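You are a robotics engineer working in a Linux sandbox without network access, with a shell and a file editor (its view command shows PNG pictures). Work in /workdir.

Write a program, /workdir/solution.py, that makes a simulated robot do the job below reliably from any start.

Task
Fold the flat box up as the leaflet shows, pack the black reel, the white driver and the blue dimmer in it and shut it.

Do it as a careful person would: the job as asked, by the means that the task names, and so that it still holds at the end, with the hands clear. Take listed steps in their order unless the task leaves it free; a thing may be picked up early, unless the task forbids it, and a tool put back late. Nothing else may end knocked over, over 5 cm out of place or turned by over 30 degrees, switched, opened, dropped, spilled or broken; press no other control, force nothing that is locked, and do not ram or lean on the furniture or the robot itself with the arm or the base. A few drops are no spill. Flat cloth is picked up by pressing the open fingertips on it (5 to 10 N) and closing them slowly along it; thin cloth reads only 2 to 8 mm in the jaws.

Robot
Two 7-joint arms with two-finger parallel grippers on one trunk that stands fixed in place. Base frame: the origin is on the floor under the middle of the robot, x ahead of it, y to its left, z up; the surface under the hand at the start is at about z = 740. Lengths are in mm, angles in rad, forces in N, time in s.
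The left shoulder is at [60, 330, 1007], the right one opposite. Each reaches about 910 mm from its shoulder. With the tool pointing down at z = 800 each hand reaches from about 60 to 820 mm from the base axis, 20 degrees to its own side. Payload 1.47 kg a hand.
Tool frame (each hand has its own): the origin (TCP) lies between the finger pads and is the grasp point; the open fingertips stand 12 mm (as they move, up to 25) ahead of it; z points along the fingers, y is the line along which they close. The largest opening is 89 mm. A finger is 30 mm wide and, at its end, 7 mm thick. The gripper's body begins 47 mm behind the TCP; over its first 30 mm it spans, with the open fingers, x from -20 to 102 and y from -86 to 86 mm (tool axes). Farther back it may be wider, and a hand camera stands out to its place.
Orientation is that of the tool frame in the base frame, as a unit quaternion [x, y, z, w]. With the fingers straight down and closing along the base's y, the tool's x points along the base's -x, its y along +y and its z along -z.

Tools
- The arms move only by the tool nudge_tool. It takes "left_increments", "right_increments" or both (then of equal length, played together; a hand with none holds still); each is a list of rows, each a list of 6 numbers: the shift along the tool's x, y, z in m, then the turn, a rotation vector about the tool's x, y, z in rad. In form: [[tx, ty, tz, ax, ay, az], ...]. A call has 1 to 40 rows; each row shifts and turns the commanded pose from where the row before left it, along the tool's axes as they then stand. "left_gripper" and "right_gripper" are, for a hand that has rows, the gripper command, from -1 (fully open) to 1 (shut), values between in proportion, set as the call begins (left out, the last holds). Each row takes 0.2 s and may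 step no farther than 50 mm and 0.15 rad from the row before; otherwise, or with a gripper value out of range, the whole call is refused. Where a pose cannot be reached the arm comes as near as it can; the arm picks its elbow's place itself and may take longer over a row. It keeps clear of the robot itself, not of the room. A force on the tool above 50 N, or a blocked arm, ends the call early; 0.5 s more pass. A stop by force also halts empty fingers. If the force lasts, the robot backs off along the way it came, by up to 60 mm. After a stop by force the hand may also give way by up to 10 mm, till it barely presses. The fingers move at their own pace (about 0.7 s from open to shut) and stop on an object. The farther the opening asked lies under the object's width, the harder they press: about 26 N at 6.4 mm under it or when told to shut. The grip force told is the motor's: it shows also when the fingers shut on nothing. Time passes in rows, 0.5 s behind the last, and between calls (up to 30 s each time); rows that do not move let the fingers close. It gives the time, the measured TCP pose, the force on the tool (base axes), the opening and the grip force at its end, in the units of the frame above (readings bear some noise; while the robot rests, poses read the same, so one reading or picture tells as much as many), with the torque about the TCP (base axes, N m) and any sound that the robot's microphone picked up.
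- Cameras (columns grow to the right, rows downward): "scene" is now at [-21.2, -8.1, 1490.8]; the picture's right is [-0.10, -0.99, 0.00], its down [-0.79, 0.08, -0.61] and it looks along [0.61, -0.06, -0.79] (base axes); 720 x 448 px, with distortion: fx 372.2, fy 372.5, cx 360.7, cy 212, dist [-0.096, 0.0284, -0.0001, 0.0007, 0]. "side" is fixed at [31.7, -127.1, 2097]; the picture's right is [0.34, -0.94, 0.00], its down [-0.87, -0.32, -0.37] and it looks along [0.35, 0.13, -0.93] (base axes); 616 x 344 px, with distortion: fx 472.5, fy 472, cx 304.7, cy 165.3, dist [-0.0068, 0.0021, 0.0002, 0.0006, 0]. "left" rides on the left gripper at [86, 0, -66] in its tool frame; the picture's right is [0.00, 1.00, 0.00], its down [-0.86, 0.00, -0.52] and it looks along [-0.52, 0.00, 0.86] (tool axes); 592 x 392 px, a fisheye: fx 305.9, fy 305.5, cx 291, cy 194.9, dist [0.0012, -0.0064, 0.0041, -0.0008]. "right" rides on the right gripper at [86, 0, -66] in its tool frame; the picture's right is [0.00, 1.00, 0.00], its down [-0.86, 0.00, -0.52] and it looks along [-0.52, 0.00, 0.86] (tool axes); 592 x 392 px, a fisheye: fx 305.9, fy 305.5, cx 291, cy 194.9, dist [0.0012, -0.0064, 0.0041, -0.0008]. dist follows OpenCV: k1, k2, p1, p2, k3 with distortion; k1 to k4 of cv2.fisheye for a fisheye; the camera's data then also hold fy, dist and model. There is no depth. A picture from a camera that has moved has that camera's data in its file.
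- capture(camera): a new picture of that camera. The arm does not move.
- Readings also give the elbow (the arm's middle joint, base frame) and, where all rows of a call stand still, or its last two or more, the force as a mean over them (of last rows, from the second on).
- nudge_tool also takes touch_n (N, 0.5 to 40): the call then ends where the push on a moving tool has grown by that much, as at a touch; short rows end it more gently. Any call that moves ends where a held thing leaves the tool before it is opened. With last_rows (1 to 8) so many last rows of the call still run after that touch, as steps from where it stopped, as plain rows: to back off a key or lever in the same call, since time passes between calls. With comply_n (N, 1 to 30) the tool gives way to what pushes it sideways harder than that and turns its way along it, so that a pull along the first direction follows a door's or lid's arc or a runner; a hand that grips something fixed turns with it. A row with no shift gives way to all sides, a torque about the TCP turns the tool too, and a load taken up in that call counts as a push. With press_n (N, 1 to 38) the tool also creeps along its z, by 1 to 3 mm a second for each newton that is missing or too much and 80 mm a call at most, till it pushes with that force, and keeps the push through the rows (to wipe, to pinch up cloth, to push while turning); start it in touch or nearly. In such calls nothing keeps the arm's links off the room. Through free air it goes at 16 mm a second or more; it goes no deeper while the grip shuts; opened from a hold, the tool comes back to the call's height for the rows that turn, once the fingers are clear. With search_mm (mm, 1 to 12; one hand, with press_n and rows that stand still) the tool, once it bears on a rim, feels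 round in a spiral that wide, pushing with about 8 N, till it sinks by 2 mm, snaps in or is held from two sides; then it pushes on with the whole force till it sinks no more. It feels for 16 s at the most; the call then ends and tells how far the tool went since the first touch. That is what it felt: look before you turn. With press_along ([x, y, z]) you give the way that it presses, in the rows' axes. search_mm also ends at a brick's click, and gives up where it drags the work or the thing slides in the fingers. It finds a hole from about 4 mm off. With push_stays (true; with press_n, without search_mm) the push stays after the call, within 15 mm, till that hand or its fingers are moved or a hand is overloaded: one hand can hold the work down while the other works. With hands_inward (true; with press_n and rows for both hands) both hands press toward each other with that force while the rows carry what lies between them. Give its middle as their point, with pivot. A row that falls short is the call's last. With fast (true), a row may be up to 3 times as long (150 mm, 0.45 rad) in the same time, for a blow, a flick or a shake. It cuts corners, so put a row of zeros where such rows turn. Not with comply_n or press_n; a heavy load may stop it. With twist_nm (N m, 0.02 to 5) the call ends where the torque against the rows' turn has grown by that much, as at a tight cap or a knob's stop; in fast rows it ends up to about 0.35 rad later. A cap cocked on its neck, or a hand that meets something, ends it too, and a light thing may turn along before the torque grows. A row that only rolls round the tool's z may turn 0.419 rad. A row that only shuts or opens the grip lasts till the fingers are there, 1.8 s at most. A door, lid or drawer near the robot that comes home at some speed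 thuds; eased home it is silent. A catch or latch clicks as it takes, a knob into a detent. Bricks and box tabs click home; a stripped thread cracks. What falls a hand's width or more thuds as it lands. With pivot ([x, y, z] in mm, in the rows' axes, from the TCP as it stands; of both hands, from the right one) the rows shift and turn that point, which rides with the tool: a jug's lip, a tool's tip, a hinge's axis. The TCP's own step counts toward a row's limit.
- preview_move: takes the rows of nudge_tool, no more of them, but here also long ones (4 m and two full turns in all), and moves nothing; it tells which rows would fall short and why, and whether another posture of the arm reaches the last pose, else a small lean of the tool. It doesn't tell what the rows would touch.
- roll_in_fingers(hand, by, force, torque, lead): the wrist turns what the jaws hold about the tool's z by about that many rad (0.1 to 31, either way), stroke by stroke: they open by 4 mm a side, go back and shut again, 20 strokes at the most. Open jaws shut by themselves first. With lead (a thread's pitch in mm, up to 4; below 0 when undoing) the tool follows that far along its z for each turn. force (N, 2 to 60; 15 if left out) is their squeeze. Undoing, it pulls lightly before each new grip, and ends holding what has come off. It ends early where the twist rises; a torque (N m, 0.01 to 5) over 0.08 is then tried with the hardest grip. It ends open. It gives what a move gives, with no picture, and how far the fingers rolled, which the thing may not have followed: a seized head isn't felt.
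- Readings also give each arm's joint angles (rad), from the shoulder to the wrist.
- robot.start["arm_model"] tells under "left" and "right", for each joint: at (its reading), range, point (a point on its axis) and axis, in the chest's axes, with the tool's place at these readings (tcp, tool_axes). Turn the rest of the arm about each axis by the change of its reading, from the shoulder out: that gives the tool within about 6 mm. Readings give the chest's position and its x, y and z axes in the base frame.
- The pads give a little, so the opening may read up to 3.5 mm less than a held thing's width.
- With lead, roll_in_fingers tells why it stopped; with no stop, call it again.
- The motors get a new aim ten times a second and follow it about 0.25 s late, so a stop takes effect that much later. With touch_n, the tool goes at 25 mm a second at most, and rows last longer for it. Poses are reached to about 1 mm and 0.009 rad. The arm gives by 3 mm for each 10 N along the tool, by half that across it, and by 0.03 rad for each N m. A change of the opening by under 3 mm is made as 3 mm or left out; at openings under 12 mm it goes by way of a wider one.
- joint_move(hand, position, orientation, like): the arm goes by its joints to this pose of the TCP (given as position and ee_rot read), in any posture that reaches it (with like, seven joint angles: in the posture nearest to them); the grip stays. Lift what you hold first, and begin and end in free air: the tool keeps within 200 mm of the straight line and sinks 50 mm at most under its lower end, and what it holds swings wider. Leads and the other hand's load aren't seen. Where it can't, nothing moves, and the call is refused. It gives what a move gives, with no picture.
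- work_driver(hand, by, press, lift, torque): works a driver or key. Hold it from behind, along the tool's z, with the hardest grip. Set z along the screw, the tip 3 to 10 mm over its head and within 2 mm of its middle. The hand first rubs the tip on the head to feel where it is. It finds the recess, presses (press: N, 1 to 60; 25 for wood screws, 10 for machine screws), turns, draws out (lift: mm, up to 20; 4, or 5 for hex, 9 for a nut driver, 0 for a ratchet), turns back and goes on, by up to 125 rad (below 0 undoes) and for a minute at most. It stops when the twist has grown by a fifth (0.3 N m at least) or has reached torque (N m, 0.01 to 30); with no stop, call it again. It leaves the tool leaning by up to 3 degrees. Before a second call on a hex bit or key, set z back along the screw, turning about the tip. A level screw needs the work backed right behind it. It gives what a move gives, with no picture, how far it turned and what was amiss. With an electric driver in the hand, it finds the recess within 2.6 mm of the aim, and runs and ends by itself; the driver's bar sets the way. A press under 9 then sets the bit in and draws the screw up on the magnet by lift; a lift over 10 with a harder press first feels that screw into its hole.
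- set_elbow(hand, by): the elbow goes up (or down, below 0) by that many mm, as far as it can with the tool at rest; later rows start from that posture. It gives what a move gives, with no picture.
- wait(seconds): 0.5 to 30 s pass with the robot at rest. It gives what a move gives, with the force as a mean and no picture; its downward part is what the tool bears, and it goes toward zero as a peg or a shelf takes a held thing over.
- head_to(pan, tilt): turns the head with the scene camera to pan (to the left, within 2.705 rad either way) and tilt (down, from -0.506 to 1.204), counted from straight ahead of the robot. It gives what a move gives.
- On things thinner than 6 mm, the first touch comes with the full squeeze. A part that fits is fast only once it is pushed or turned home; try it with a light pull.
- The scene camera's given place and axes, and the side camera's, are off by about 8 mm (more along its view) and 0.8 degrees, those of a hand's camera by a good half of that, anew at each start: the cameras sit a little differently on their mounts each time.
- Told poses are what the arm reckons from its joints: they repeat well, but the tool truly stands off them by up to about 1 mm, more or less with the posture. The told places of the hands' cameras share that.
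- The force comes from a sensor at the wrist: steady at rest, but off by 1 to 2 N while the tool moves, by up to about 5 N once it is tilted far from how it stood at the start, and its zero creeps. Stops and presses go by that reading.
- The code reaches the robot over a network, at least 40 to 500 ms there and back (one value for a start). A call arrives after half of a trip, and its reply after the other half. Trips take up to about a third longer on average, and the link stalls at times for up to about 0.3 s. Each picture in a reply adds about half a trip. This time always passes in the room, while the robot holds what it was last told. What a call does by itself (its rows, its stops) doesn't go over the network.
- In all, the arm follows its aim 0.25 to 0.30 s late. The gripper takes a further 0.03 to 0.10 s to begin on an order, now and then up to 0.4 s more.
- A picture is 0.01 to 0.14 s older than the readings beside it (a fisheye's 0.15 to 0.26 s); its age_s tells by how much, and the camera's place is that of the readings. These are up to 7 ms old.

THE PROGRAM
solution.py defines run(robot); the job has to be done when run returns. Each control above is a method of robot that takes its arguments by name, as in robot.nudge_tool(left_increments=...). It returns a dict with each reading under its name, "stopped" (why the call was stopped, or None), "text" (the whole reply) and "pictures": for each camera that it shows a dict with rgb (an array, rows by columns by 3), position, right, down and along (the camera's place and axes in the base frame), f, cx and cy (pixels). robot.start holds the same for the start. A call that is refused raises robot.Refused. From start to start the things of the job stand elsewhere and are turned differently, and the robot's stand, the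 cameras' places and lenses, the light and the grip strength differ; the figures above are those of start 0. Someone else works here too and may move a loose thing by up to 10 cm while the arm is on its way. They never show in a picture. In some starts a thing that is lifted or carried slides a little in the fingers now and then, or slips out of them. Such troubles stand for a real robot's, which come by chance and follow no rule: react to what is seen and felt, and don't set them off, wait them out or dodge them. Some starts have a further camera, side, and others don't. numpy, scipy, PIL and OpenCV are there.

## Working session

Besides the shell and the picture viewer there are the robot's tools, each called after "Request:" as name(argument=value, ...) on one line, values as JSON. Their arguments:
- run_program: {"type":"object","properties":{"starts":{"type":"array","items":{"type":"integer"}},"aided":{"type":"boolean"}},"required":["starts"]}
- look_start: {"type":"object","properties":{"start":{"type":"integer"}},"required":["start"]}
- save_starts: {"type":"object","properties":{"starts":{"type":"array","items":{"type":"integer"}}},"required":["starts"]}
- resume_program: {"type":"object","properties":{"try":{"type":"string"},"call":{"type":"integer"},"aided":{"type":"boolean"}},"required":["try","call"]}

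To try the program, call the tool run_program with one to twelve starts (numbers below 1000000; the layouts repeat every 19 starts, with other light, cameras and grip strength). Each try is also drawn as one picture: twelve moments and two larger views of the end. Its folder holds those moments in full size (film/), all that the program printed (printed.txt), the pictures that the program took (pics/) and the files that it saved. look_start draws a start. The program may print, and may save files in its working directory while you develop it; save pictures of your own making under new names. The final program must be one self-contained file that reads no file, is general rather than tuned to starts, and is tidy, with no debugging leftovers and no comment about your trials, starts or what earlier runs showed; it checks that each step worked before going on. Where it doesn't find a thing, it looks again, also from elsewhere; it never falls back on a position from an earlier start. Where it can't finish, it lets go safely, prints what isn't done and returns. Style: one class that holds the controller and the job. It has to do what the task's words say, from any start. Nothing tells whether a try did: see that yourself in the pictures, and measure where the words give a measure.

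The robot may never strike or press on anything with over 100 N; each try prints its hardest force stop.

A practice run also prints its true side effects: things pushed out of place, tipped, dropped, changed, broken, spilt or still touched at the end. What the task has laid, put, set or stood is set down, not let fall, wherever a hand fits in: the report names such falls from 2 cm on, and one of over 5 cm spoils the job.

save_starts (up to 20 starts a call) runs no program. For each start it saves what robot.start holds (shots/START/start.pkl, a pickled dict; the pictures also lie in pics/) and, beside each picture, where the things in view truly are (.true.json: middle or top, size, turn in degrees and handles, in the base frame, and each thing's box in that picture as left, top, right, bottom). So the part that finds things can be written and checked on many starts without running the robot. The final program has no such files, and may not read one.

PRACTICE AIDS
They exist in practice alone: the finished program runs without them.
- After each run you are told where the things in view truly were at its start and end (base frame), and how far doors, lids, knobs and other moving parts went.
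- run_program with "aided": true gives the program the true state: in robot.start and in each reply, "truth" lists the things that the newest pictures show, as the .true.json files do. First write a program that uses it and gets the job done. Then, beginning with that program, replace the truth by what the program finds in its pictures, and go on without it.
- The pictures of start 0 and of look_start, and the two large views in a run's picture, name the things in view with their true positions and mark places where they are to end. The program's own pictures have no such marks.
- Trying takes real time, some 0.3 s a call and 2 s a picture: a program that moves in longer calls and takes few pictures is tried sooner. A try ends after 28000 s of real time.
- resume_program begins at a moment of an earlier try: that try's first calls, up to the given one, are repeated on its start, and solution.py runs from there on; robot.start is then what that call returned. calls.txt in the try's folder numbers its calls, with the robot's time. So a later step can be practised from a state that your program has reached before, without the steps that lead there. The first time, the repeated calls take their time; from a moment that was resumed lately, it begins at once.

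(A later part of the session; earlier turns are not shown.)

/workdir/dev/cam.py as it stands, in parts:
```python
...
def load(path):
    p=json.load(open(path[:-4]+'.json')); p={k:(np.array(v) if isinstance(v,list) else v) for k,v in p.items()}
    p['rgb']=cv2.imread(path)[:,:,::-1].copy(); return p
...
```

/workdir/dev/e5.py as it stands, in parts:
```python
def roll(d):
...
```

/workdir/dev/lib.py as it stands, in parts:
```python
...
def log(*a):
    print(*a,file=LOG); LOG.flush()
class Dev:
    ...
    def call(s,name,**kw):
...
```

View /workdir/dev/a.png

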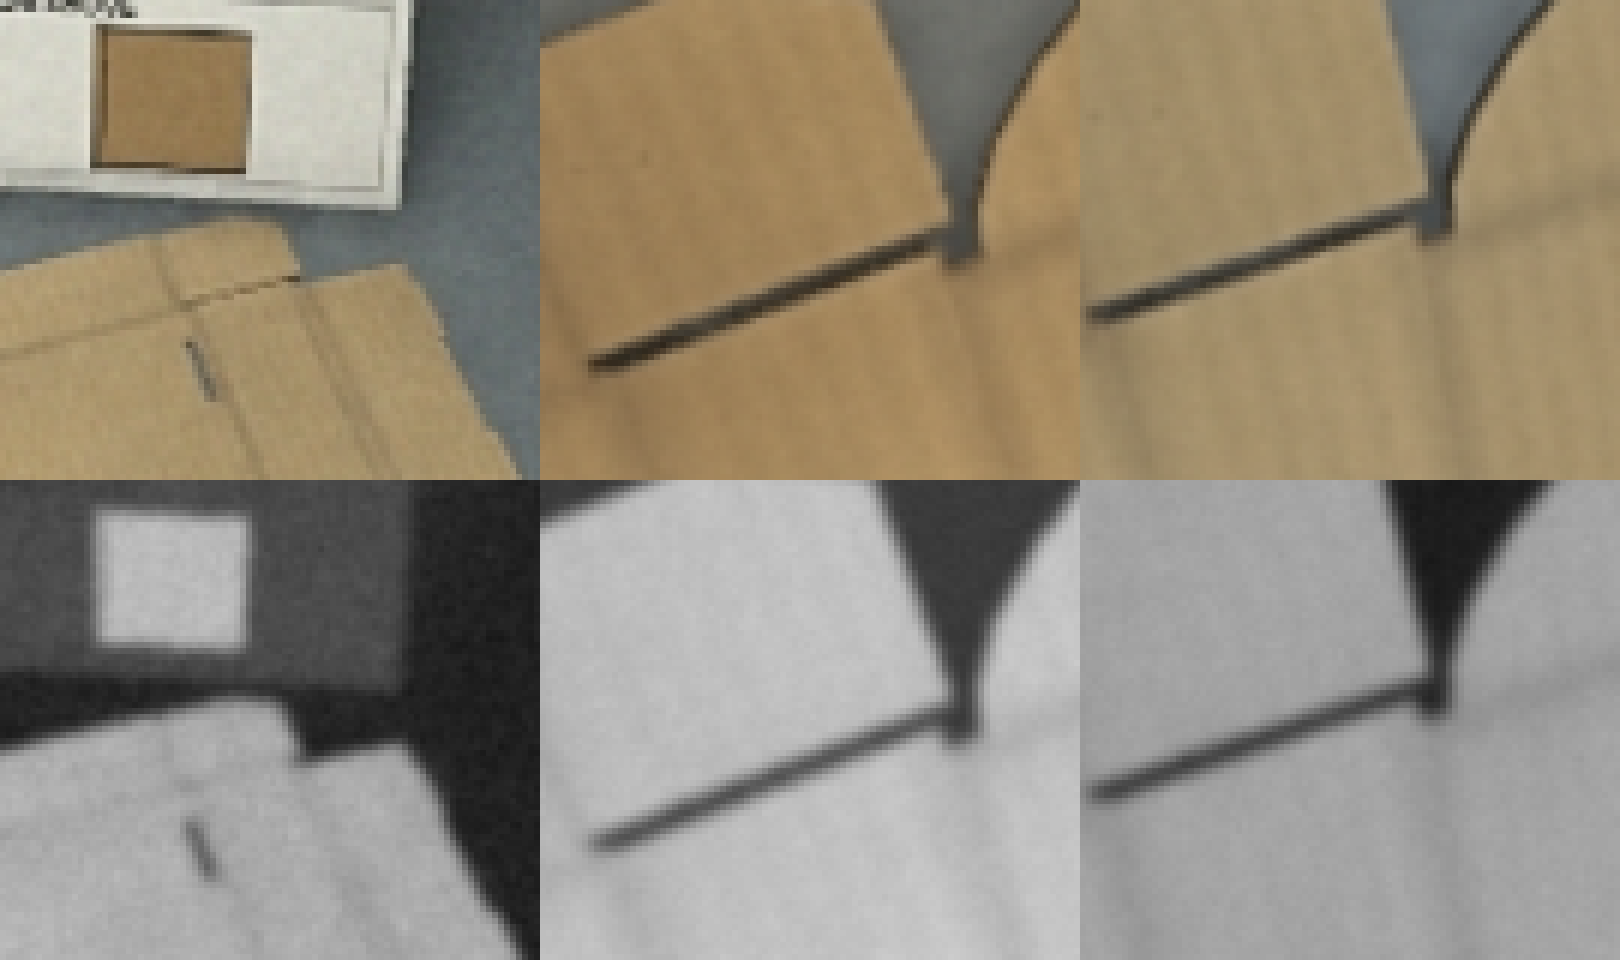

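```bash
mkdir -p /workdir/dev/src; cd /workdir/dev/src; cat > 0_head.py <<'E'
"""Fold the flat mailer box, pack the reel, the driver and the dimmer in it and shut it.

Lengths are in mm, angles in degrees, forces in N.  The box frame has its origin on the
table under the middle of the box's floor; y points to the lid, x away from the robot.
"""
import re

import cv2
import numpy as np
from scipy.optimize import least_squares
from scipy.spatial.transform import Rotation

HANDS = ("left", "right")
SIDE = {"left": 1, "right": -1}
OTHER = {"left": "right", "right": "left"}
DOWN = Rotation.from_quat([0, 1, 0, 0])
OPEN = 88.9
TIP = np.array([0, 0, 24.3])
TABLE = 740.0

# Panels of the blank: parent, direction away from the parent, place of the crease, outline.
PANELS = {
    "floor": (None, None, 0, [(-81.5, -86.5), (81.5, -86.5), (81.5, 86.5), (-81.5, 86.5)]),
    "front wall": ("floor", (0, -1), 86.5, [(-81.5, -86.5), (81.5, -86.5), (81.5, -135.7), (-81.5, -135.7)]),
    "wall top": ("front wall", (0, -1), 135.7, [(-77, -135.7), (77, -135.7), (77, -142.4), (-77, -142.4)]),
    "inner wall": ("wall top", (0, -1), 142.4, [(-77, -142.4), (77, -142.4), (74, -188.5), (-74, -188.5)]),
    "back wall": ("floor", (0, 1), 86.5, [(-81.5, 86.5), (81.5, 86.5), (81.5, 135.8), (-81.5, 135.8)]),
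    "lid": ("back wall", (0, 1), 135.8, [(-77, 135.8), (77, 135.8), (77, 299), (-77, 299)]),
    "flap": ("lid", (0, 1), 299, [(-72, 299), (72, 299), (61, 338), (-61, 338)]),
}
ENDS = {"near": -1, "far": 1}
for _end, _s in ENDS.items():
    for _name, _parent, _way, _crease, _outline in (
        ("side", "floor", (1, 0), 81.5, [(81.5, -83.2), (130, -83.2), (130, 83.2), (81.5, 83.2)]),
        ("front ear", _end + " side", (0, -1), 83.2,
         [(83.2, -83.2), (127.5, -83.2), (127.5, -123), (117, -143), (83.2, -143)]),
        ("back ear", _end + " side", (0, 1), 83.2, [(84.7, 83.2), (129, 83.2), (129, 120), (119, 139), (84.7, 139)]),
        ("wing", "lid", (1, 0), 77,
         [(77, 141.5), (93, 147.5), (106, 157.5), (115, 171), (119, 187), (119, 276), (77, 292)]),
        ("tab", "inner wall", (0, -1), 188.5, [(27, -188.5), (61, -188.5), (61, -191.3), (27, -191.3)]),
    ):
        PANELS[_end + " " + _name] = (_parent, (_s * _way[0], _way[1]), _crease, [(_s * x, y) for x, y in _outline])


def rx(angle):
    return Rotation.from_rotvec([np.radians(angle), 0, 0])


def ry(angle):
    return Rotation.from_rotvec([0, np.radians(angle), 0])


def rz(angle):
    return Rotation.from_rotvec([0, 0, np.radians(angle)])


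def sin(angle):
    return np.sin(np.radians(angle))


def cos(angle):
    return np.cos(np.radians(angle))


def wrap(angle):
    return (angle + 180) % 360 - 180


def norm(vectors):
    return np.linalg.norm(vectors, axis=-1)


def ahead(opening):
    """How far the fingertips stand ahead of the TCP."""
    return np.sqrt(55 ** 2 - (opening / 2 - 9) ** 2) - 30


def placed(points, pose):
    """Box-frame points in the base frame, for one box pose (x, y, yaw) or an array of them."""
    points, pose = np.asarray(points, float), np.asarray(pose, float)
    x, y, yaw = (pose[..., i, None] if pose.ndim > 1 else pose[i] for i in range(3))
    px, py, pz = np.moveaxis(points, -1, 0)
    return np.stack(np.broadcast_arrays(x + cos(yaw) * px - sin(yaw) * py,
                                        y + sin(yaw) * px + cos(yaw) * py, TABLE + pz), -1)


def along_outline(corners, step):
    """Evenly spaced points on a convex outline and the outward normals there."""
    corners = np.array(corners, float)
    points, normals = [], []
    for a, b in zip(corners, np.roll(corners, -1, 0)):
        count = max(1, round(norm(b - a) / step))
        normal = np.array([b[1] - a[1], a[0] - b[0]]) / norm(b - a)
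        points += [a + (b - a) * (i + 0.5) / count for i in range(count)]
        normals += [normal * np.sign(normal @ (a - corners.mean(0)))] * count
    return np.array(points), np.array(normals)


def sample(image, pixels, outside=np.nan):
    """Image values at an array of (column, row) places."""
    flat = np.asarray(pixels, np.float32).reshape(-1, pixels.shape[-2], 2)
    values = np.concatenate([cv2.remap(image, flat[i:i + 30000], None, cv2.INTER_LINEAR, borderValue=[outside] * 4)
                             for i in range(0, len(flat), 30000)])
    return values.reshape(pixels.shape[:-1] + image.shape[2:])


E
cat > 2_see.py <<'E'
    # ------------------------------------------------------------------ cameras

    def picture(self, camera):
        return self.develop(camera, self.call("capture", camera=camera)["pictures"][camera])

    def develop(self, camera, raw):
        """Adds the colours relative to the table's and a map of how card-like they are."""
        view = dict(raw, camera=camera)
        rgb = np.asarray(raw["rgb"], np.float32) + 1
        seen = sample(rgb, self.project(view, self.bare_table))
        seen = seen[np.abs(np.log(seen[:, 0] / seen[:, 2])) < 0.28]
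        seen = seen[(seen[:, 1] > 45) & (seen[:, 1] < 175)]
        if len(seen) > 40:
            self.grey[camera] = np.median(seen, 0)
        view["colour"] = rgb / self.grey[camera]
        red, _, blue = np.moveaxis(view["colour"], -1, 0)
        view["card"] = (red - blue) / 0.73
        hue = np.log(cv2.GaussianBlur(red, (0, 0), 0.8) / cv2.GaussianBlur(blue, (0, 0), 0.8))
        view["is card"] = np.float32((hue > 0.32) & (hue < 0.95))
        return view

    def eye(self, view, mount=None):
        """Place and axes (rows) of a picture's camera, corrected for how it sits on its mount."""
        mount = self.mount[view["camera"]] if mount is None else mount
        axes = np.array([view["right"], view["down"], view["along"]])
        return view["position"] + mount[:3] @ axes, cv2.Rodrigues(np.radians(mount[3:]))[0] @ axes

    def project(self, view, points, mount=None):
        place, axes = self.eye(view, mount)
        x, y, z = np.moveaxis((points - place) @ axes.T, -1, 0)
        k = view["dist"]
        radius = np.hypot(x, y) + 1e-9
        angle = np.arctan2(radius, z)
        if view["model"] == "fisheye":
            t2 = np.minimum(angle, 1.3) ** 2
            scale = angle * (1 + t2 * (k[0] + t2 * (k[1] + t2 * (k[2] + t2 * k[3])))) / radius
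            u, v = x * scale, y * scale
        else:
            scale = np.tan(np.minimum(angle, 1.1)) / radius
            a, b = x * scale, y * scale
            r2 = a * a + b * b
            scale = 1 + r2 * (k[0] + r2 * (k[1] + r2 * k[4]))
            u = a * scale + 2 * k[2] * a * b + k[3] * (r2 + 2 * a * a)
            v = b * scale + k[2] * (r2 + 2 * b * b) + 2 * k[3] * a * b
        return np.stack([u * view["f"] + view["cx"], v * view["fy"] + view["cy"]], -1)

    # ------------------------------------------------------------------ seeing the box

    @staticmethod
    def panel_frames(fold):
        """Rotation and shift that take each panel from the flat blank to its folded place."""
        frames = {"floor": (np.eye(3), np.array([0, 0, 1.5]))}
        for name, (parent, way, crease, _) in PANELS.items():
            if parent:
                turn, shift = frames[parent]
                bend = cv2.Rodrigues(np.radians(fold[name]) * np.array([way[1], -way[0], 0.0]))[0]
                pivot = crease * np.array([*way, 0.0])
                frames[name] = (turn @ bend, shift + turn @ (pivot - bend @ pivot))
        return frames

    def rim(self, fold):
        """Box-frame points on all panel edges, with the outward direction and the panel's normal."""
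        parts = [(self.edges[name][0] @ turn[:, :2].T + shift, self.edges[name][1] @ turn[:, :2].T,
                  np.tile(turn[:, 2], (len(self.edges[name][0]), 1)))
                 for name, (turn, shift) in self.panel_frames(fold).items()]
        return [np.concatenate(part) for part in zip(*parts)]

    def silhouette(self, view, pose, fold):
        points, _, normals = self.rim(fold)
        layers = self.project(view, placed(points + np.linspace(-1.5, 1.5, 4)[:, None, None] * normals, pose))
        mask = np.zeros(view["card"].shape, np.uint8)
        for name in PANELS:
            for layer in layers[:, self.owner == name]:
                cv2.fillPoly(mask, [np.int32(layer * 8)], 1, shift=3)
        return np.float32(cv2.morphologyEx(mask, cv2.MORPH_CLOSE, np.ones((3, 3))))

    def match_edges(self, view, pose, fold, reach):
        """Finds the card's outline in a picture within reach of where the model puts it."""
        points, outward, normals = self.rim(fold)
        centre, beside, face = (self.project(view, placed(points + step, pose))
                                for step in (0, np.cross(outward, normals), 1.5 * normals))
        per_mm = norm(beside - centre)
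        across = (beside - centre)[:, ::-1] * [1, -1] / per_mm[:, None]
        covered = sample(self.silhouette(view, pose, fold),
                         centre[:, None] + np.array([-6, -4, 4, 6, -9, 9])[:, None] * across[:, None])
        behind, before = covered[:, :2].mean(1), covered[:, 2:4].mean(1)
        across *= np.where(behind > before, 1, -1)[:, None]
        chosen = np.flatnonzero((np.abs(behind - before) > 0.9) & (covered[:, 4:].min(1) < 0.1))
        if not len(chosen):
            return chosen, np.zeros((0, 2)), np.zeros(0)

        # The edge shows at the border of the face turned to the camera, plus part of the dark cut.
        spot = placed(points, pose)
        facing = np.sign(np.sum((self.eye(view)[0] - spot) * (placed(points + normals, pose) - spot), 1))
        shift = facing * np.sum((face - centre) * across, 1)
        shift = np.where(shift > 0, shift, 0.3 * shift)[chosen]

        span = int(2 * max(2.0, reach * np.median(per_mm[chosen]))) + 8
        steps = np.arange(-span, span + 1) / 2
        across = across[chosen]
        line = centre[chosen, None] + (steps + shift[:, None])[..., None] * across[:, None]
        windows = np.lib.stride_tricks.sliding_window_view(sample(view["card"], line), 17, axis=1)
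        inner, outer = windows[..., :3].mean(-1), windows[..., -3:].mean(-1)
        drop = windows[..., 3:8].mean(-1) - windows[..., 9:14].mean(-1)
        drop = np.where((outer < 0.3) & (outer > -0.3) & (inner - outer > 0.3) & np.isfinite(drop), drop, 0)
        rows, best = np.arange(len(chosen)), drop.argmax(1)
        good = (drop[rows, best] > 0.22) & (best > 0) & (best < drop.shape[1] - 1)
        rows, best = rows[good], best[good]
        low, mid, high = (drop[rows, best + i] for i in (-1, 0, 1))
        found = steps[best + 8] + 0.25 * (low - high) / (low - 2 * mid + high - 1e-9)
        return chosen[rows], across[rows], np.sum(centre[chosen[rows]] * across[rows], 1) + found

    def fit(self, views, hinges=(), calibrate=False, reaches=(10, 5, 3, 2)):
        """Fits the box's pose, the given hinges and, on request, the camera mounts to pictures.

        Returns how many edge points of each panel agree with the result.
        """
        cameras = sorted({view["camera"] for view in views}) if calibrate else []
        guess = np.r_[self.pose, [self.fold[name] for name in hinges], np.zeros(6 * len(cameras))]
        doubt = np.r_[[20, 20, 5], [10] * len(hinges), [5, 5, 8, 0.6, 0.6, 0.6] * len(cameras)]
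        values = np.concatenate([guess[:3 + len(hinges)]] + [self.mount[camera] for camera in cameras])

        def unpack(values):
            return (values[:3], {**self.fold, **dict(zip(hinges, values[3:]))},
                    {**self.mount, **dict(zip(cameras, values[3 + len(hinges):].reshape(-1, 6)))})

        def misses(values):
            pose, fold, mount = unpack(values)
            points = placed(self.rim(fold)[0], pose)
            return np.concatenate([np.sum(self.project(view, points[index], mount[view["camera"]]) * across, 1) - found
                                   for view, (index, across, found) in zip(views, matches)]
                                  + [(values - guess) / doubt])

        for reach in reaches:
            matches = [self.match_edges(view, self.pose, self.fold, reach) for view in views]
            values = least_squares(misses, values, loss="cauchy", f_scale=reach / 4, x_scale=doubt, max_nfev=12).x
            self.pose, self.fold, self.mount = unpack(values)
        index = np.concatenate([match[0] for match in matches])
        agreeing = self.owner[index[np.abs(misses(values)[:len(index)]) < 1.0]]
        return {name: int(np.sum(agreeing == name)) for name in PANELS}

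    def find_box(self, view):
        """Searches the whole table for the box's outline."""
        pixels = self.project(view, self.cells)
        card = sample(view["is card"], pixels, 0)
        reach = np.arange(-110, 111) * CELL
        patch = np.stack(np.meshgrid(reach + 450, reach + 100, [TABLE], indexing="ij"), -1)[:, :, 0]
        padded = cv2.copyMakeBorder(card, 110, 110, 110, 110, cv2.BORDER_CONSTANT)
        best = 0
        for yaw in range(-180, 180, 3):
            shape = sample(self.silhouette(view, (450, 100, yaw), self.fold), self.project(view, patch), 0)
            pattern = 2 * shape - cv2.dilate(shape, np.ones((9, 9)))
            score = cv2.matchTemplate(padded, pattern, cv2.TM_CCORR) / shape.sum()
            if score.max() > best:
                best = score.max()
                self.pose = np.r_[self.cells[np.unravel_index(score.argmax(), score.shape)][:2], yaw]
        return best > 0.6

E
cat > 1_init.py <<'E'
CELL = 4.0
class BoxJob:
    def __init__(self, robot):
        self.robot = robot
        self.pose = None
        self.fold = dict.fromkeys(PANELS, 0.0)
        self.mount = {camera: np.zeros(6) for camera in ("scene", *HANDS)}
        self.grey = {camera: np.full(3, 95, np.float32) for camera in self.mount}
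        self.edges = {name: along_outline(panel[3], 4) for name, panel in PANELS.items()}
        self.owner = np.array([name for name in PANELS for _ in self.edges[name][0]])
        self.cells = np.stack(np.meshgrid(np.arange(100, 1000, CELL), np.arange(-700, 850, CELL), [TABLE],
                                          indexing="ij"), -1)[:, :, 0]
        self.bare_table = self.cells[60:150:3, 60:300:3].reshape(-1, 3)

E
cd /workdir; cat > dev/t1.py <<'E'
import pickle,time,sys
exec(''.join(open('/workdir/dev/src/'+f).read() for f in ('0_head.py','1_init.py','2_see.py')))
np.set_printoptions(precision=2,suppress=True,linewidth=200)
def tpose(T):
    c=np.array(T['flat box']['centre']); l=np.array(T['flat box lid flap']['pivot'])-np.array(T['flat box inner wall']['pivot'])
    return np.r_[c[:2],np.degrees(np.arctan2(-l[0],l[1]))]
R=[]
for run in ('029_start22','029_start29'):
    V=pickle.load(open(f'runs/{run}/views.pkl','rb'))
    j=BoxJob(None); t=time.time()
    views=[j.develop(c,p) for c,p,T in V[:9]]
    print(j.find_box(views[0]),j.pose,time.time()-t,'truth',tpose(V[0][2]))
    print(sum(j.fit(views[:1]).values()),j.pose)
    for sel in ([0,1,2,3,4,5,6,7,8],[0,2,4,6,8],[0,1,2,5,6],[0,1,5]):
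        j.mount={c:np.zeros(6) for c in j.mount}; j.fit(views[:1])
        n=j.fit([views[i] for i in sel],calibrate=True,reaches=(25,12,6,3,2))
        print(sel,sum(n.values()),j.pose,j.mount,time.time()-t)
        if len(sel)==9:
            for v in views:
                i,a,f=j.match_edges(v,j.pose,j.fold,3)
                P=j.rim(j.fold)
                u=j.project(v,placed(P[0][i],j.pose)); u2=j.project(v,placed(P[0][i]+P[1][i],j.pose))
                r=(f-np.sum(u*a,1)); s=np.sum((u2-u)*a,1)
                print('  ',v['camera'],len(i),np.median(r).round(2),np.median(abs(r)).round(2))
                if v['camera']!='scene': R+=list(zip(i,r/s))
        p0=j.pose.copy(); o=[]
        for v in views: j.pose=p0.copy(); j.fit([v]); o.append(j.pose-p0)
        print('   single',np.abs(o).max(0))
R=np.array(R); P=j.rim(j.fold)
for n in PANELS:
    o=[]
    for i in np.flatnonzero(j.owner==n)[::2]:
        r=R[R[:,0]==i,1]
        if len(r)>3: o.append('(%d,%d)%.1f'%(*P[0][i][:2],np.median(r)))
    print(n,' '.join(o))
E
python3 dev/t1.py
```

```text
True [604. -12.   0.] 2.034667491912842 truth [585.    -3.     2.21]
232 [601.19 -13.64   1.06]
[0, 1, 2, 3, 4, 5, 6, 7, 8] 2374 [584.13  -3.29   2.17] {'scene': array([1.67, 8.86, 3.4 , 0.33, 0.53, 0.73]), 'left': array([ 0.34,  0.39, -1.21,  0.63, -0.27,  0.25]), 'right': array([-1.86,  0.24,  4.14,  0.31,  0.02, -0.13])} 3.885826587677002
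   scene 397 0.02 0.21
   left 311 0.05 0.39
   left 362 -0.24 0.44
   left 250 0.0 0.28
   left 340 0.14 0.49
   right 234 0.21 0.51
   right 339 -0.22 0.32
   right 232 0.14 0.26
   right 322 0.04 0.34
   single [0.22 0.89 0.37]
[0, 2, 4, 6, 8] 1493 [584.01  -3.13   1.94] {'scene': array([0.79, 8.98, 3.61, 0.32, 0.5 , 0.56]), 'left': array([ 2.32, -2.11, -0.32,  1.07, -0.11,  0.  ]), 'right': array([-1.55, -0.86,  4.2 ,  0.5 ,  0.05, -0.29])} 6.879314661026001
   single [1.93 2.07 0.28]
[0, 1, 2, 5, 6] 1490 [583.69  -3.35   2.01] {'scene': array([0.97, 9.2 , 3.34, 0.33, 0.5 , 0.6 ]), 'left': array([ 0.52, -0.58, -1.56,  0.75, -0.26,  0.15]), 'right': array([-3.79, -0.95,  4.41,  0.45, -0.2 , -0.18])} 9.955130338668823
   single [1.04 1.18 0.5 ]
[0, 1, 5] 926 [586.8    2.44   1.95] {'scene': array([-0.16,  6.99,  5.89,  0.27,  0.74,  0.6 ]), 'left': array([-0.08,  1.1 , -1.16,  1.13,  0.11,  0.01]), 'right': array([ 0.5 ,  2.31,  5.72, -0.87,  0.02, -0.32])} 12.429204940795898
   single [6.1  8.43 0.46]
True [496. 116.  24.] 2.0044422149658203 truth [501.   130.    23.25]
355 [496.37 114.4   24.08]
[0, 1, 2, 3, 4, 5, 6, 7, 8] 2227 [501.28 128.55  23.2 ] {'scene': array([ 9.04,  1.02, 11.59, -0.36,  1.37, -0.79]), 'left': array([ 1.09, -5.67, -9.82, -0.18,  0.08, -0.22]), 'right': array([-2.44,  1.25, -0.32,  0.17, -0.23,  0.53])} 4.309918642044067
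   scene 399 0.01 0.21
   left 305 0.08 0.5
   left 351 -0.01 0.49
   left 227 -0.06 0.29
   left 320 0.01 0.54
   right 244 0.16 0.32
   right 321 -0.1 0.48
   right 218 0.33 0.41
   right 305 -0.13 0.39
   single [0.62 1.23 0.36]
[0, 2, 4, 6, 8] 1446 [501.46 128.39  23.17] {'scene': array([ 8.94,  0.95, 11.65, -0.36,  1.35, -0.81]), 'left': array([-2.98, -5.83, -8.94, -0.02, -0.31, -0.29]), 'right': array([-2.8 ,  1.51, -0.49,  0.17, -0.26,  0.44])} 7.481614828109741
   single [1.11 2.83 0.44]
[0, 1, 2, 5, 6] 1471 [500.69 129.31  22.66] {'scene': array([ 1.35,  2.09, 10.49, -0.37,  0.96, -1.23]), 'left': array([-0.13, -5.79, -9.71, -0.13, -0.06, -0.66]), 'right': array([-6.64,  3.2 ,  0.28, -0.19, -0.73,  0.19])} 10.432921886444092
   single [1.16 1.28 0.71]
[0, 1, 5] 894 [500.8  139.3   23.38] {'scene': array([ 0.13,  0.5 , 12.11, -0.37,  1.48, -0.63]), 'left': array([-0.49, -1.  , -9.37,  0.42, -0.16, -0.04]), 'right': array([-0.62, -1.  ,  0.45, -1.05,  0.01,  0.81])} 12.916801929473877
   single [ 9.42 12.31  0.47]
floor 
front wall 
wall top 
inner wall (76,-144)1.4 (76,-152)1.5 (75,-159)1.5 (75,-167)1.6 (74,-175)1.5 (74,-182)1.6 (72,-188)0.0 (64,-188)0.3 (56,-188)2.1 (48,-188)2.2 (40,-188)2.2 (32,-188)2.2 (24,-188)0.2 (16,-188)-0.1 (8,-188)-0.0 (0,-188)0.1 (-8,-188)0.2 (-16,-188)0.2 (-24,-188)0.2 (-32,-188)2.4 (-40,-188)2.4 (-48,-188)2.5 (-56,-188)2.6 (-64,-188)0.5 (-72,-188)0.3 (-74,-182)1.6 (-74,-175)1.6 (-75,-167)1.6 (-75,-159)1.5 (-76,-152)1.4 (-76,-144)1.3
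back wall 
lid (77,297)0.5 (70,299)1.6 (-74,299)-0.1 (-77,293)1.2
flap (71,300)0.3 (69,308)-0.2 (67,316)-0.2 (64,324)-0.2 (62,332)-0.3 (58,338)0.4 (50,338)0.9 (42,338)1.1 (34,338)1.1 (26,338)0.9 (18,338)1.1 (10,338)1.1 (2,338)1.1 (-6,338)1.2 (-14,338)1.0 (-22,338)1.1 (-30,338)1.0 (-38,338)1.1 (-46,338)1.2 (-54,338)1.5 (-61,336)-0.5 (-63,328)-0.5 (-65,320)-0.4 (-68,312)-0.4 (-70,304)0.1
near side (-130,-81)-0.1 (-130,-73)-0.0 (-130,-65)-0.0 (-130,-57)0.1 (-130,-49)0.0 (-130,-41)0.1 (-130,-33)0.0 (-130,-25)0.1 (-130,-17)0.1 (-130,-9)0.1 (-130,-1)0.1 (-130,5)0.1 (-130,13)0.0 (-130,21)0.0 (-130,29)0.1 (-130,37)0.0 (-130,45)0.0 (-130,53)0.0 (-130,61)0.0 (-130,69)-0.0 (-130,77)0.0
near front ear (-127,-89)0.6 (-127,-97)0.6 (-127,-105)0.7 (-127,-113)0.7 (-127,-121)0.6 (-124,-128)0.5 (-121,-134)0.7 (-117,-141)0.7 (-110,-143)-0.3 (-102,-143)-0.3 (-93,-143)-0.3 (-85,-143)-0.4
near back ear (-129,89)-0.9 (-129,97)-0.9 (-129,105)-0.9 (-129,113)-0.8 (-128,121)-0.9 (-124,129)-0.6 (-120,137)-0.5 (-113,139)0.6 (-105,139)0.4 (-98,139)0.5
near wing (-119,189)-1.6 (-119,197)-1.4 (-119,205)-1.5 (-119,213)-1.4 (-119,221)-1.5 (-119,229)-1.4 (-119,237)-1.5 (-119,245)-1.4 (-119,253)-1.4 (-119,261)-1.5 (-119,269)-1.5 (-117,276)-0.6 (-109,279)-0.0 (-101,282)-0.2 (-94,285)-0.0 (-86,288)0.0 (-78,291)0.3
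near tab (-29,-188)-2.2 (-37,-188)-2.3 (-46,-188)-2.2 (-54,-188)-2.3 (-61,-189)0.3 (-54,-191)0.4 (-46,-191)0.4 (-37,-191)0.6 (-29,-191)-0.5
far side (130,-81)-0.3 (130,-73)-0.0 (130,-65)0.0 (130,-57)0.1 (130,-49)0.1 (130,-41)0.1 (130,-33)0.1 (130,-25)0.1 (130,-17)0.1 (130,-9)0.1 (130,-1)0.1 (130,5)0.0 (130,13)0.1 (130,21)0.1 (130,29)-0.0 (130,37)0.1 (130,45)0.1 (130,53)0.0 (130,61)-0.0 (130,69)-0.0 (130,77)-0.1
far front ear (127,-89)0.6 (127,-97)0.6 (127,-105)0.6 (127,-113)0.7 (127,-121)0.6 (124,-128)0.0 (121,-134)0.3 (117,-141)0.2 (110,-143)-0.7 (102,-143)-0.7 (93,-143)-0.7 (85,-143)-0.6
far back ear (129,89)-0.9 (129,97)-0.9 (129,105)-0.8 (129,113)-0.9 (128,121)-0.9 (124,129)-0.6 (120,137)-0.4 (113,139)1.0 (105,139)1.2 (98,139)1.2
far wing (119,189)-1.7 (119,197)-1.5 (119,205)-1.5 (119,213)-1.5 (119,221)-1.4 (119,229)-1.5 (119,237)-1.4 (119,245)-1.5 (119,253)-1.5 (119,261)-1.5 (119,269)-1.6 (117,276)-1.6 (109,279)-0.9 (101,282)-0.4 (94,285)-0.3 (86,288)-0.5 (78,291)0.1
far tab (29,-188)-1.4 (37,-188)-2.2 (46,-188)-2.1 (54,-188)-2.0 (61,-189)0.6 (54,-191)0.3 (46,-191)0.3 (37,-191)0.1 (29,-191)-0.8
```

```bash
cd /workdir; cat > dev/t2.py <<'E'
import pickle,time,sys
exec(''.join(open('/workdir/dev/src/'+f).read() for f in ('0_head.py','1_init.py','2_see.py')))
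I=[]
s=3
for run in ('029_start22','029_start29'):
    V=pickle.load(open(f'runs/{run}/views.pkl','rb'))
    j=BoxJob(None)
    views=[j.develop(c,p) for c,p,T in V[:9]]
    j.find_box(views[0]); j.fit(views[:1]); j.fit(views,calibrate=True,reaches=(25,12,6,3,2))
    X,Y=np.meshgrid(np.arange(-140,140,1/s),np.arange(-200,350,1/s),indexing='ij')
    for v in views[1:]:
        for m in (1,-1): I.append(sample(v['colour'],j.project(v,placed(np.stack([m*X,Y,X*0+3],-1),j.pose))))
im=np.clip(np.nanmedian(I,0)*110,0,255).astype('u1')[:,:,::-1].copy()
c=(im[...,2].astype(float)-im[...,0])/110/.73
for y in range(142,196,4):
    col=c[(140+60)*s:,(y+200)*s]; print(y,round(60+np.argmax(col<0.5)/s,1),end='; ')
for n,p in PANELS.items():
    if 'far' in n: continue
    cv2.polylines(im,[np.int32((np.array(p[3])[:,::-1]+[200,140])*s)],True,(0,0,255),1)
cv2.imwrite('dev/a.png',im)
E
python3 dev/t2.py
```

```text
142 77.7; 146 86.7; 150 92.3; 154 96.7; 158 100.3; 162 103.3; 166 105.3; 170 108.0; 174 110.3; 178 112.3; 182 114.3; 186 116.0; 190 117.3; 194 117.3; 
```

View /workdir/dev/a.png

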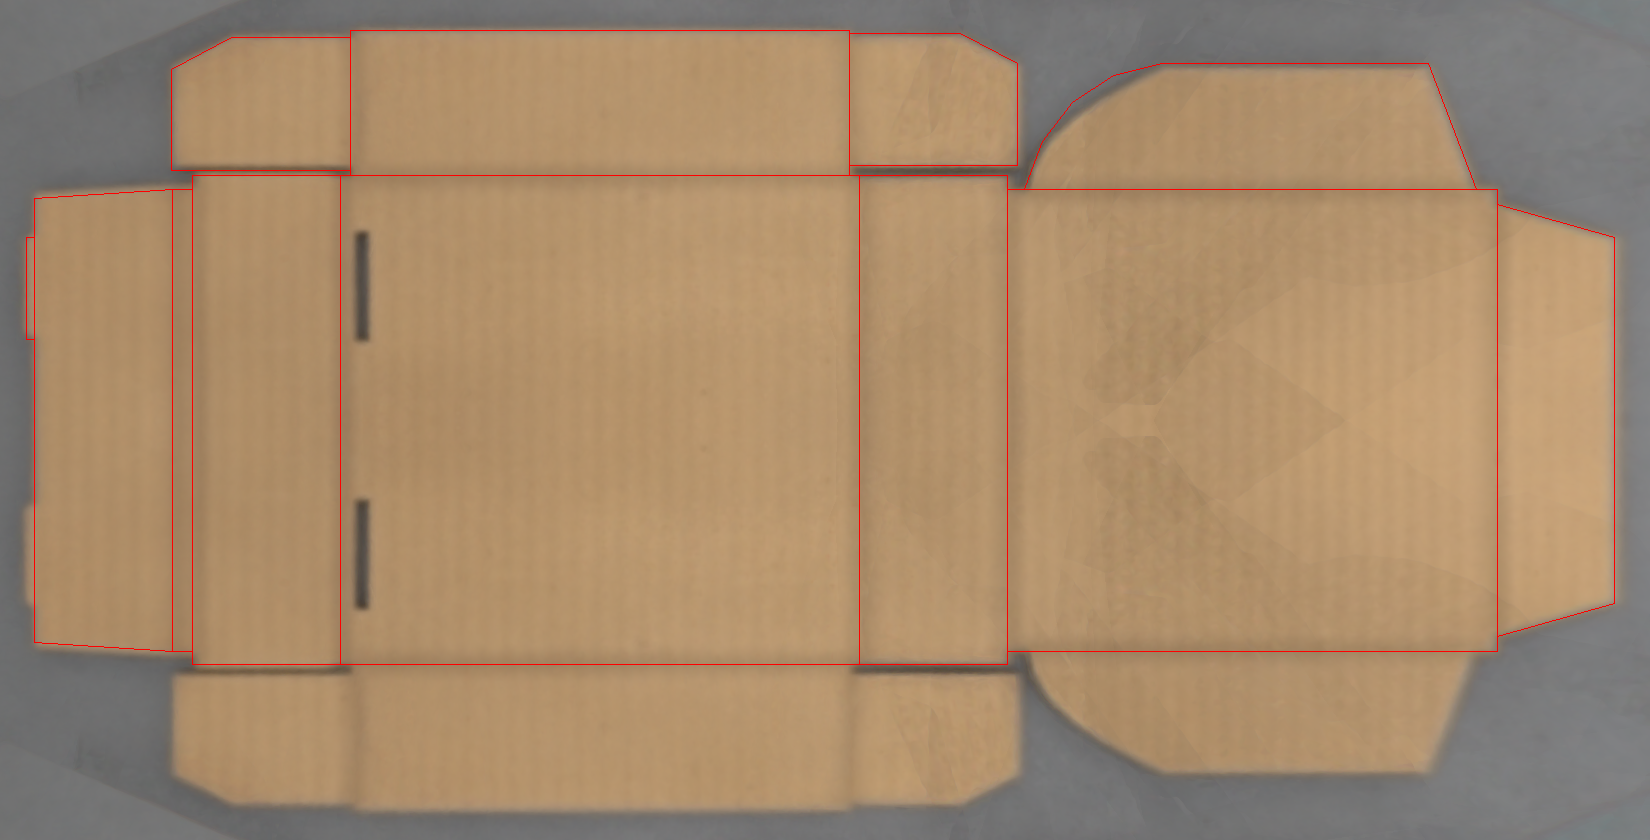

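```bash
cd /workdir; python3 - <<'E'
import re
p='dev/src/0_head.py'; s=open(p).read()
a=s.index('# Panels of the blank'); b=s.index('def rx')
s=s[:a]+'''# Panels of the blank: parent, direction away from the parent, place of the crease, outline.
# Of a panel on the middle line, and of a pair of panels, only the far half is listed.
ENDS = {"near": -1, "far": 1}
MIDDLE_PANELS = {
    "floor": (None, None, 0, [(81.5, -86.5), (81.5, 86.5)]),
    "front wall": ("floor", (0, -1), 86.5, [(81.5, -86.5), (81.5, -135.7)]),
    "wall top": ("front wall", (0, -1), 135.7, [(78.4, -135.7), (78.4, -142.4)]),
    "inner wall": ("wall top", (0, -1), 142.4,
                   [(78.4, -142.4), (75.6, -188.6), (61, -188.6), (60, -191.6), (28, -191.6), (27, -188.6)]),
    "back wall": ("floor", (0, 1), 86.5, [(81.5, 86.5), (81.5, 135.8)]),
    "lid": ("back wall", (0, 1), 135.8, [(77, 135.8), (77, 299)]),
    "flap": ("lid", (0, 1), 299, [(71.8, 299), (60.4, 339)]),
}
PAIRED_PANELS = {
    "side": ("floor", (1, 0), 81.5, [(81.5, -83.2), (130, -83.2), (130, 83.2), (81.5, 83.2)]),
    "front ear": ("side", (0, -1), 83.2, [(83.2, -83.2), (128, -83.2), (128, -123), (117.7, -142.6), (83.2, -142.6)]),
    "back ear": ("side", (0, 1), 83.2, [(84.7, 83.2), (128, 83.2), (128, 120.5), (118, 139.8), (84.7, 139.8)]),
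    "wing": ("lid", (1, 0), 77,
             [(77, 141.5), (87, 146), (97, 154), (106, 166), (117.4, 188), (117.4, 276), (77, 292)]),
}
PANELS = {
    **{name: (parent, way, crease, half + [(-x, y) for x, y in half[::-1]])
       for name, (parent, way, crease, half) in MIDDLE_PANELS.items()},
    **{f"{end} {name}": (f"{end} side" if parent == "side" else parent, (sign * way[0], way[1]), crease,
                         [(sign * x, y) for x, y in outline])
       for end, sign in ENDS.items() for name, (parent, way, crease, outline) in PAIRED_PANELS.items()},
}


'''+s[b:]
a=s.index('def along_outline'); b=s.index('def sample')
s=s[:a]+'''def along_outline(corners, step):
    """Evenly spaced points on an outline and its directions there."""
    corners = np.array(corners, float)
    points, directions = [], []
    for a, b in zip(corners, np.roll(corners, -1, 0)):
        count = max(1, round(norm(b - a) / step))
        points += [a + (b - a) * (i + 0.5) / count for i in range(count)]
        directions += [(b - a) / norm(b - a)] * count
    return np.array(points), np.array(directions)


'''+s[b:]
open(p,'w').write(s)
p='dev/src/2_see.py'; s=open(p).read()
s=s.replace("with the outward direction and","with the edge's direction and").replace("points, outward, normals = self.rim","points, directions, normals = self.rim").replace("np.cross(outward, normals)","directions")
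open(p,'w').write(s)
E
sed -i '/^R=np.array(R)/,$d' dev/t1.py; python3 dev/t1.py | cut -c1-70
cat > dev/t2.py <<'E'
import pickle,time,sys
exec(''.join(open('/workdir/dev/src/'+f).read() for f in ('0_head.py','1_init.py','2_see.py')))
I=[]
s=3
for run in ('029_start22','029_start29'):
    V=pickle.load(open(f'runs/{run}/views.pkl','rb'))
    j=BoxJob(None)
    views=[j.develop(c,p) for c,p,T in V]
    j.find_box(views[0]); j.fit(views[:1]); j.fit(views[:9],calibrate=True,reaches=(25,12,6,3,2))
    X,Y=np.meshgrid(np.arange(-50,50,1/s),np.arange(40,-40,-1/s))
    for k,n in enumerate(('black reel','white driver','blue dimmer')):
        t=V[9+k][2][n]; col=[]
        for v in (views[9+k],views[0]):
            c=sample(v['colour'],j.project(v,placed(np.stack([X,Y,X*0+t['size'][2]],-1),[*t['centre'][:2],t['yaw']])))
            im=np.clip(c*110,0,255).astype('u1')[:,:,::-1].copy(); im[::30,::3]=(0,0,255); im[::3,::30]=(0,0,255); col.append(im)
            print(n,np.percentile(c.min(-1),99).round(2),np.percentile(c[...,2]-c[...,0],98).round(2),end=' | ')
        print(); I.append(np.vstack(col))
cv2.imwrite('dev/a.png',np.hstack(I))
E
python3 dev/t2.py
```

```text
True [604. -12.   0.] 1.9951484203338623 truth [585.    -3.     2.21]
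210 [601.24 -12.51   1.4 ]
[0, 1, 2, 3, 4, 5, 6, 7, 8] 2771 [584.17  -3.47   2.26] {'scene': arra
   scene 371 -0.0 0.08
   left 333 0.12 0.16
   left 350 -0.29 0.32
   left 273 0.15 0.17
   left 338 0.08 0.18
   right 247 0.25 0.28
   right 348 -0.15 0.19
   right 205 0.12 0.16
   right 333 0.09 0.19
   single [0.17 0.83 0.09]
[0, 2, 4, 6, 8] 1729 [584.19  -3.38   2.29] {'scene': array([-4.12,  1
   single [0.59 0.88 0.07]
[0, 1, 2, 5, 6] 1636 [584.03  -3.73   1.97] {'scene': array([-7.08,  0
   single [0.6  2.02 0.14]
[0, 1, 5] 949 [586.08  -4.28   2.12] {'scene': array([-4.57, -0.19,  0
   single [2.88 4.33 0.15]
True [496. 116.  24.] 2.0942647457122803 truth [501.   130.    23.25]
371 [496.32 114.73  24.08]
[0, 1, 2, 3, 4, 5, 6, 7, 8] 2713 [501.36 128.52  23.26] {'scene': arra
   scene 374 0.01 0.07
   left 315 0.14 0.18
   left 362 -0.08 0.22
   left 257 0.04 0.12
   left 316 -0.03 0.11
   right 256 0.09 0.12
   right 337 -0.07 0.15
   right 210 0.21 0.23
   right 320 0.07 0.25
   single [0.45 0.82 0.05]
[0, 2, 4, 6, 8] 1668 [501.35 128.56  23.37] {'scene': array([-7.63, -2
   single [1.23 1.12 0.13]
[0, 1, 2, 5, 6] 1643 [501.53 128.79  22.96] {'scene': array([-11.76,  
   single [1.17 1.17 0.05]
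[0, 1, 5] 941 [500.39 129.77  23.39] {'scene': array([-8.78, -2.19,  6
   single [2.67 1.84 0.16]
black reel 1.87 0.01 | black reel 1.71 0.04 | 
white driver 2.03 0.79 | white driver 1.77 0.45 | 
blue dimmer 1.93 0.86 | blue dimmer 1.73 0.7 | 
black reel 2.27 0.02 | black reel 1.95 0.04 | 
white driver 2.21 0.88 | white driver 2.02 0.65 | 
blue dimmer 2.04 0.9 | blue dimmer 1.93 0.87 | /workdir/dev/t1.py:25: RuntimeWarning: divide by zero encountered in divide
  if v['camera']!='scene': R+=list(zip(i,r/s))
```

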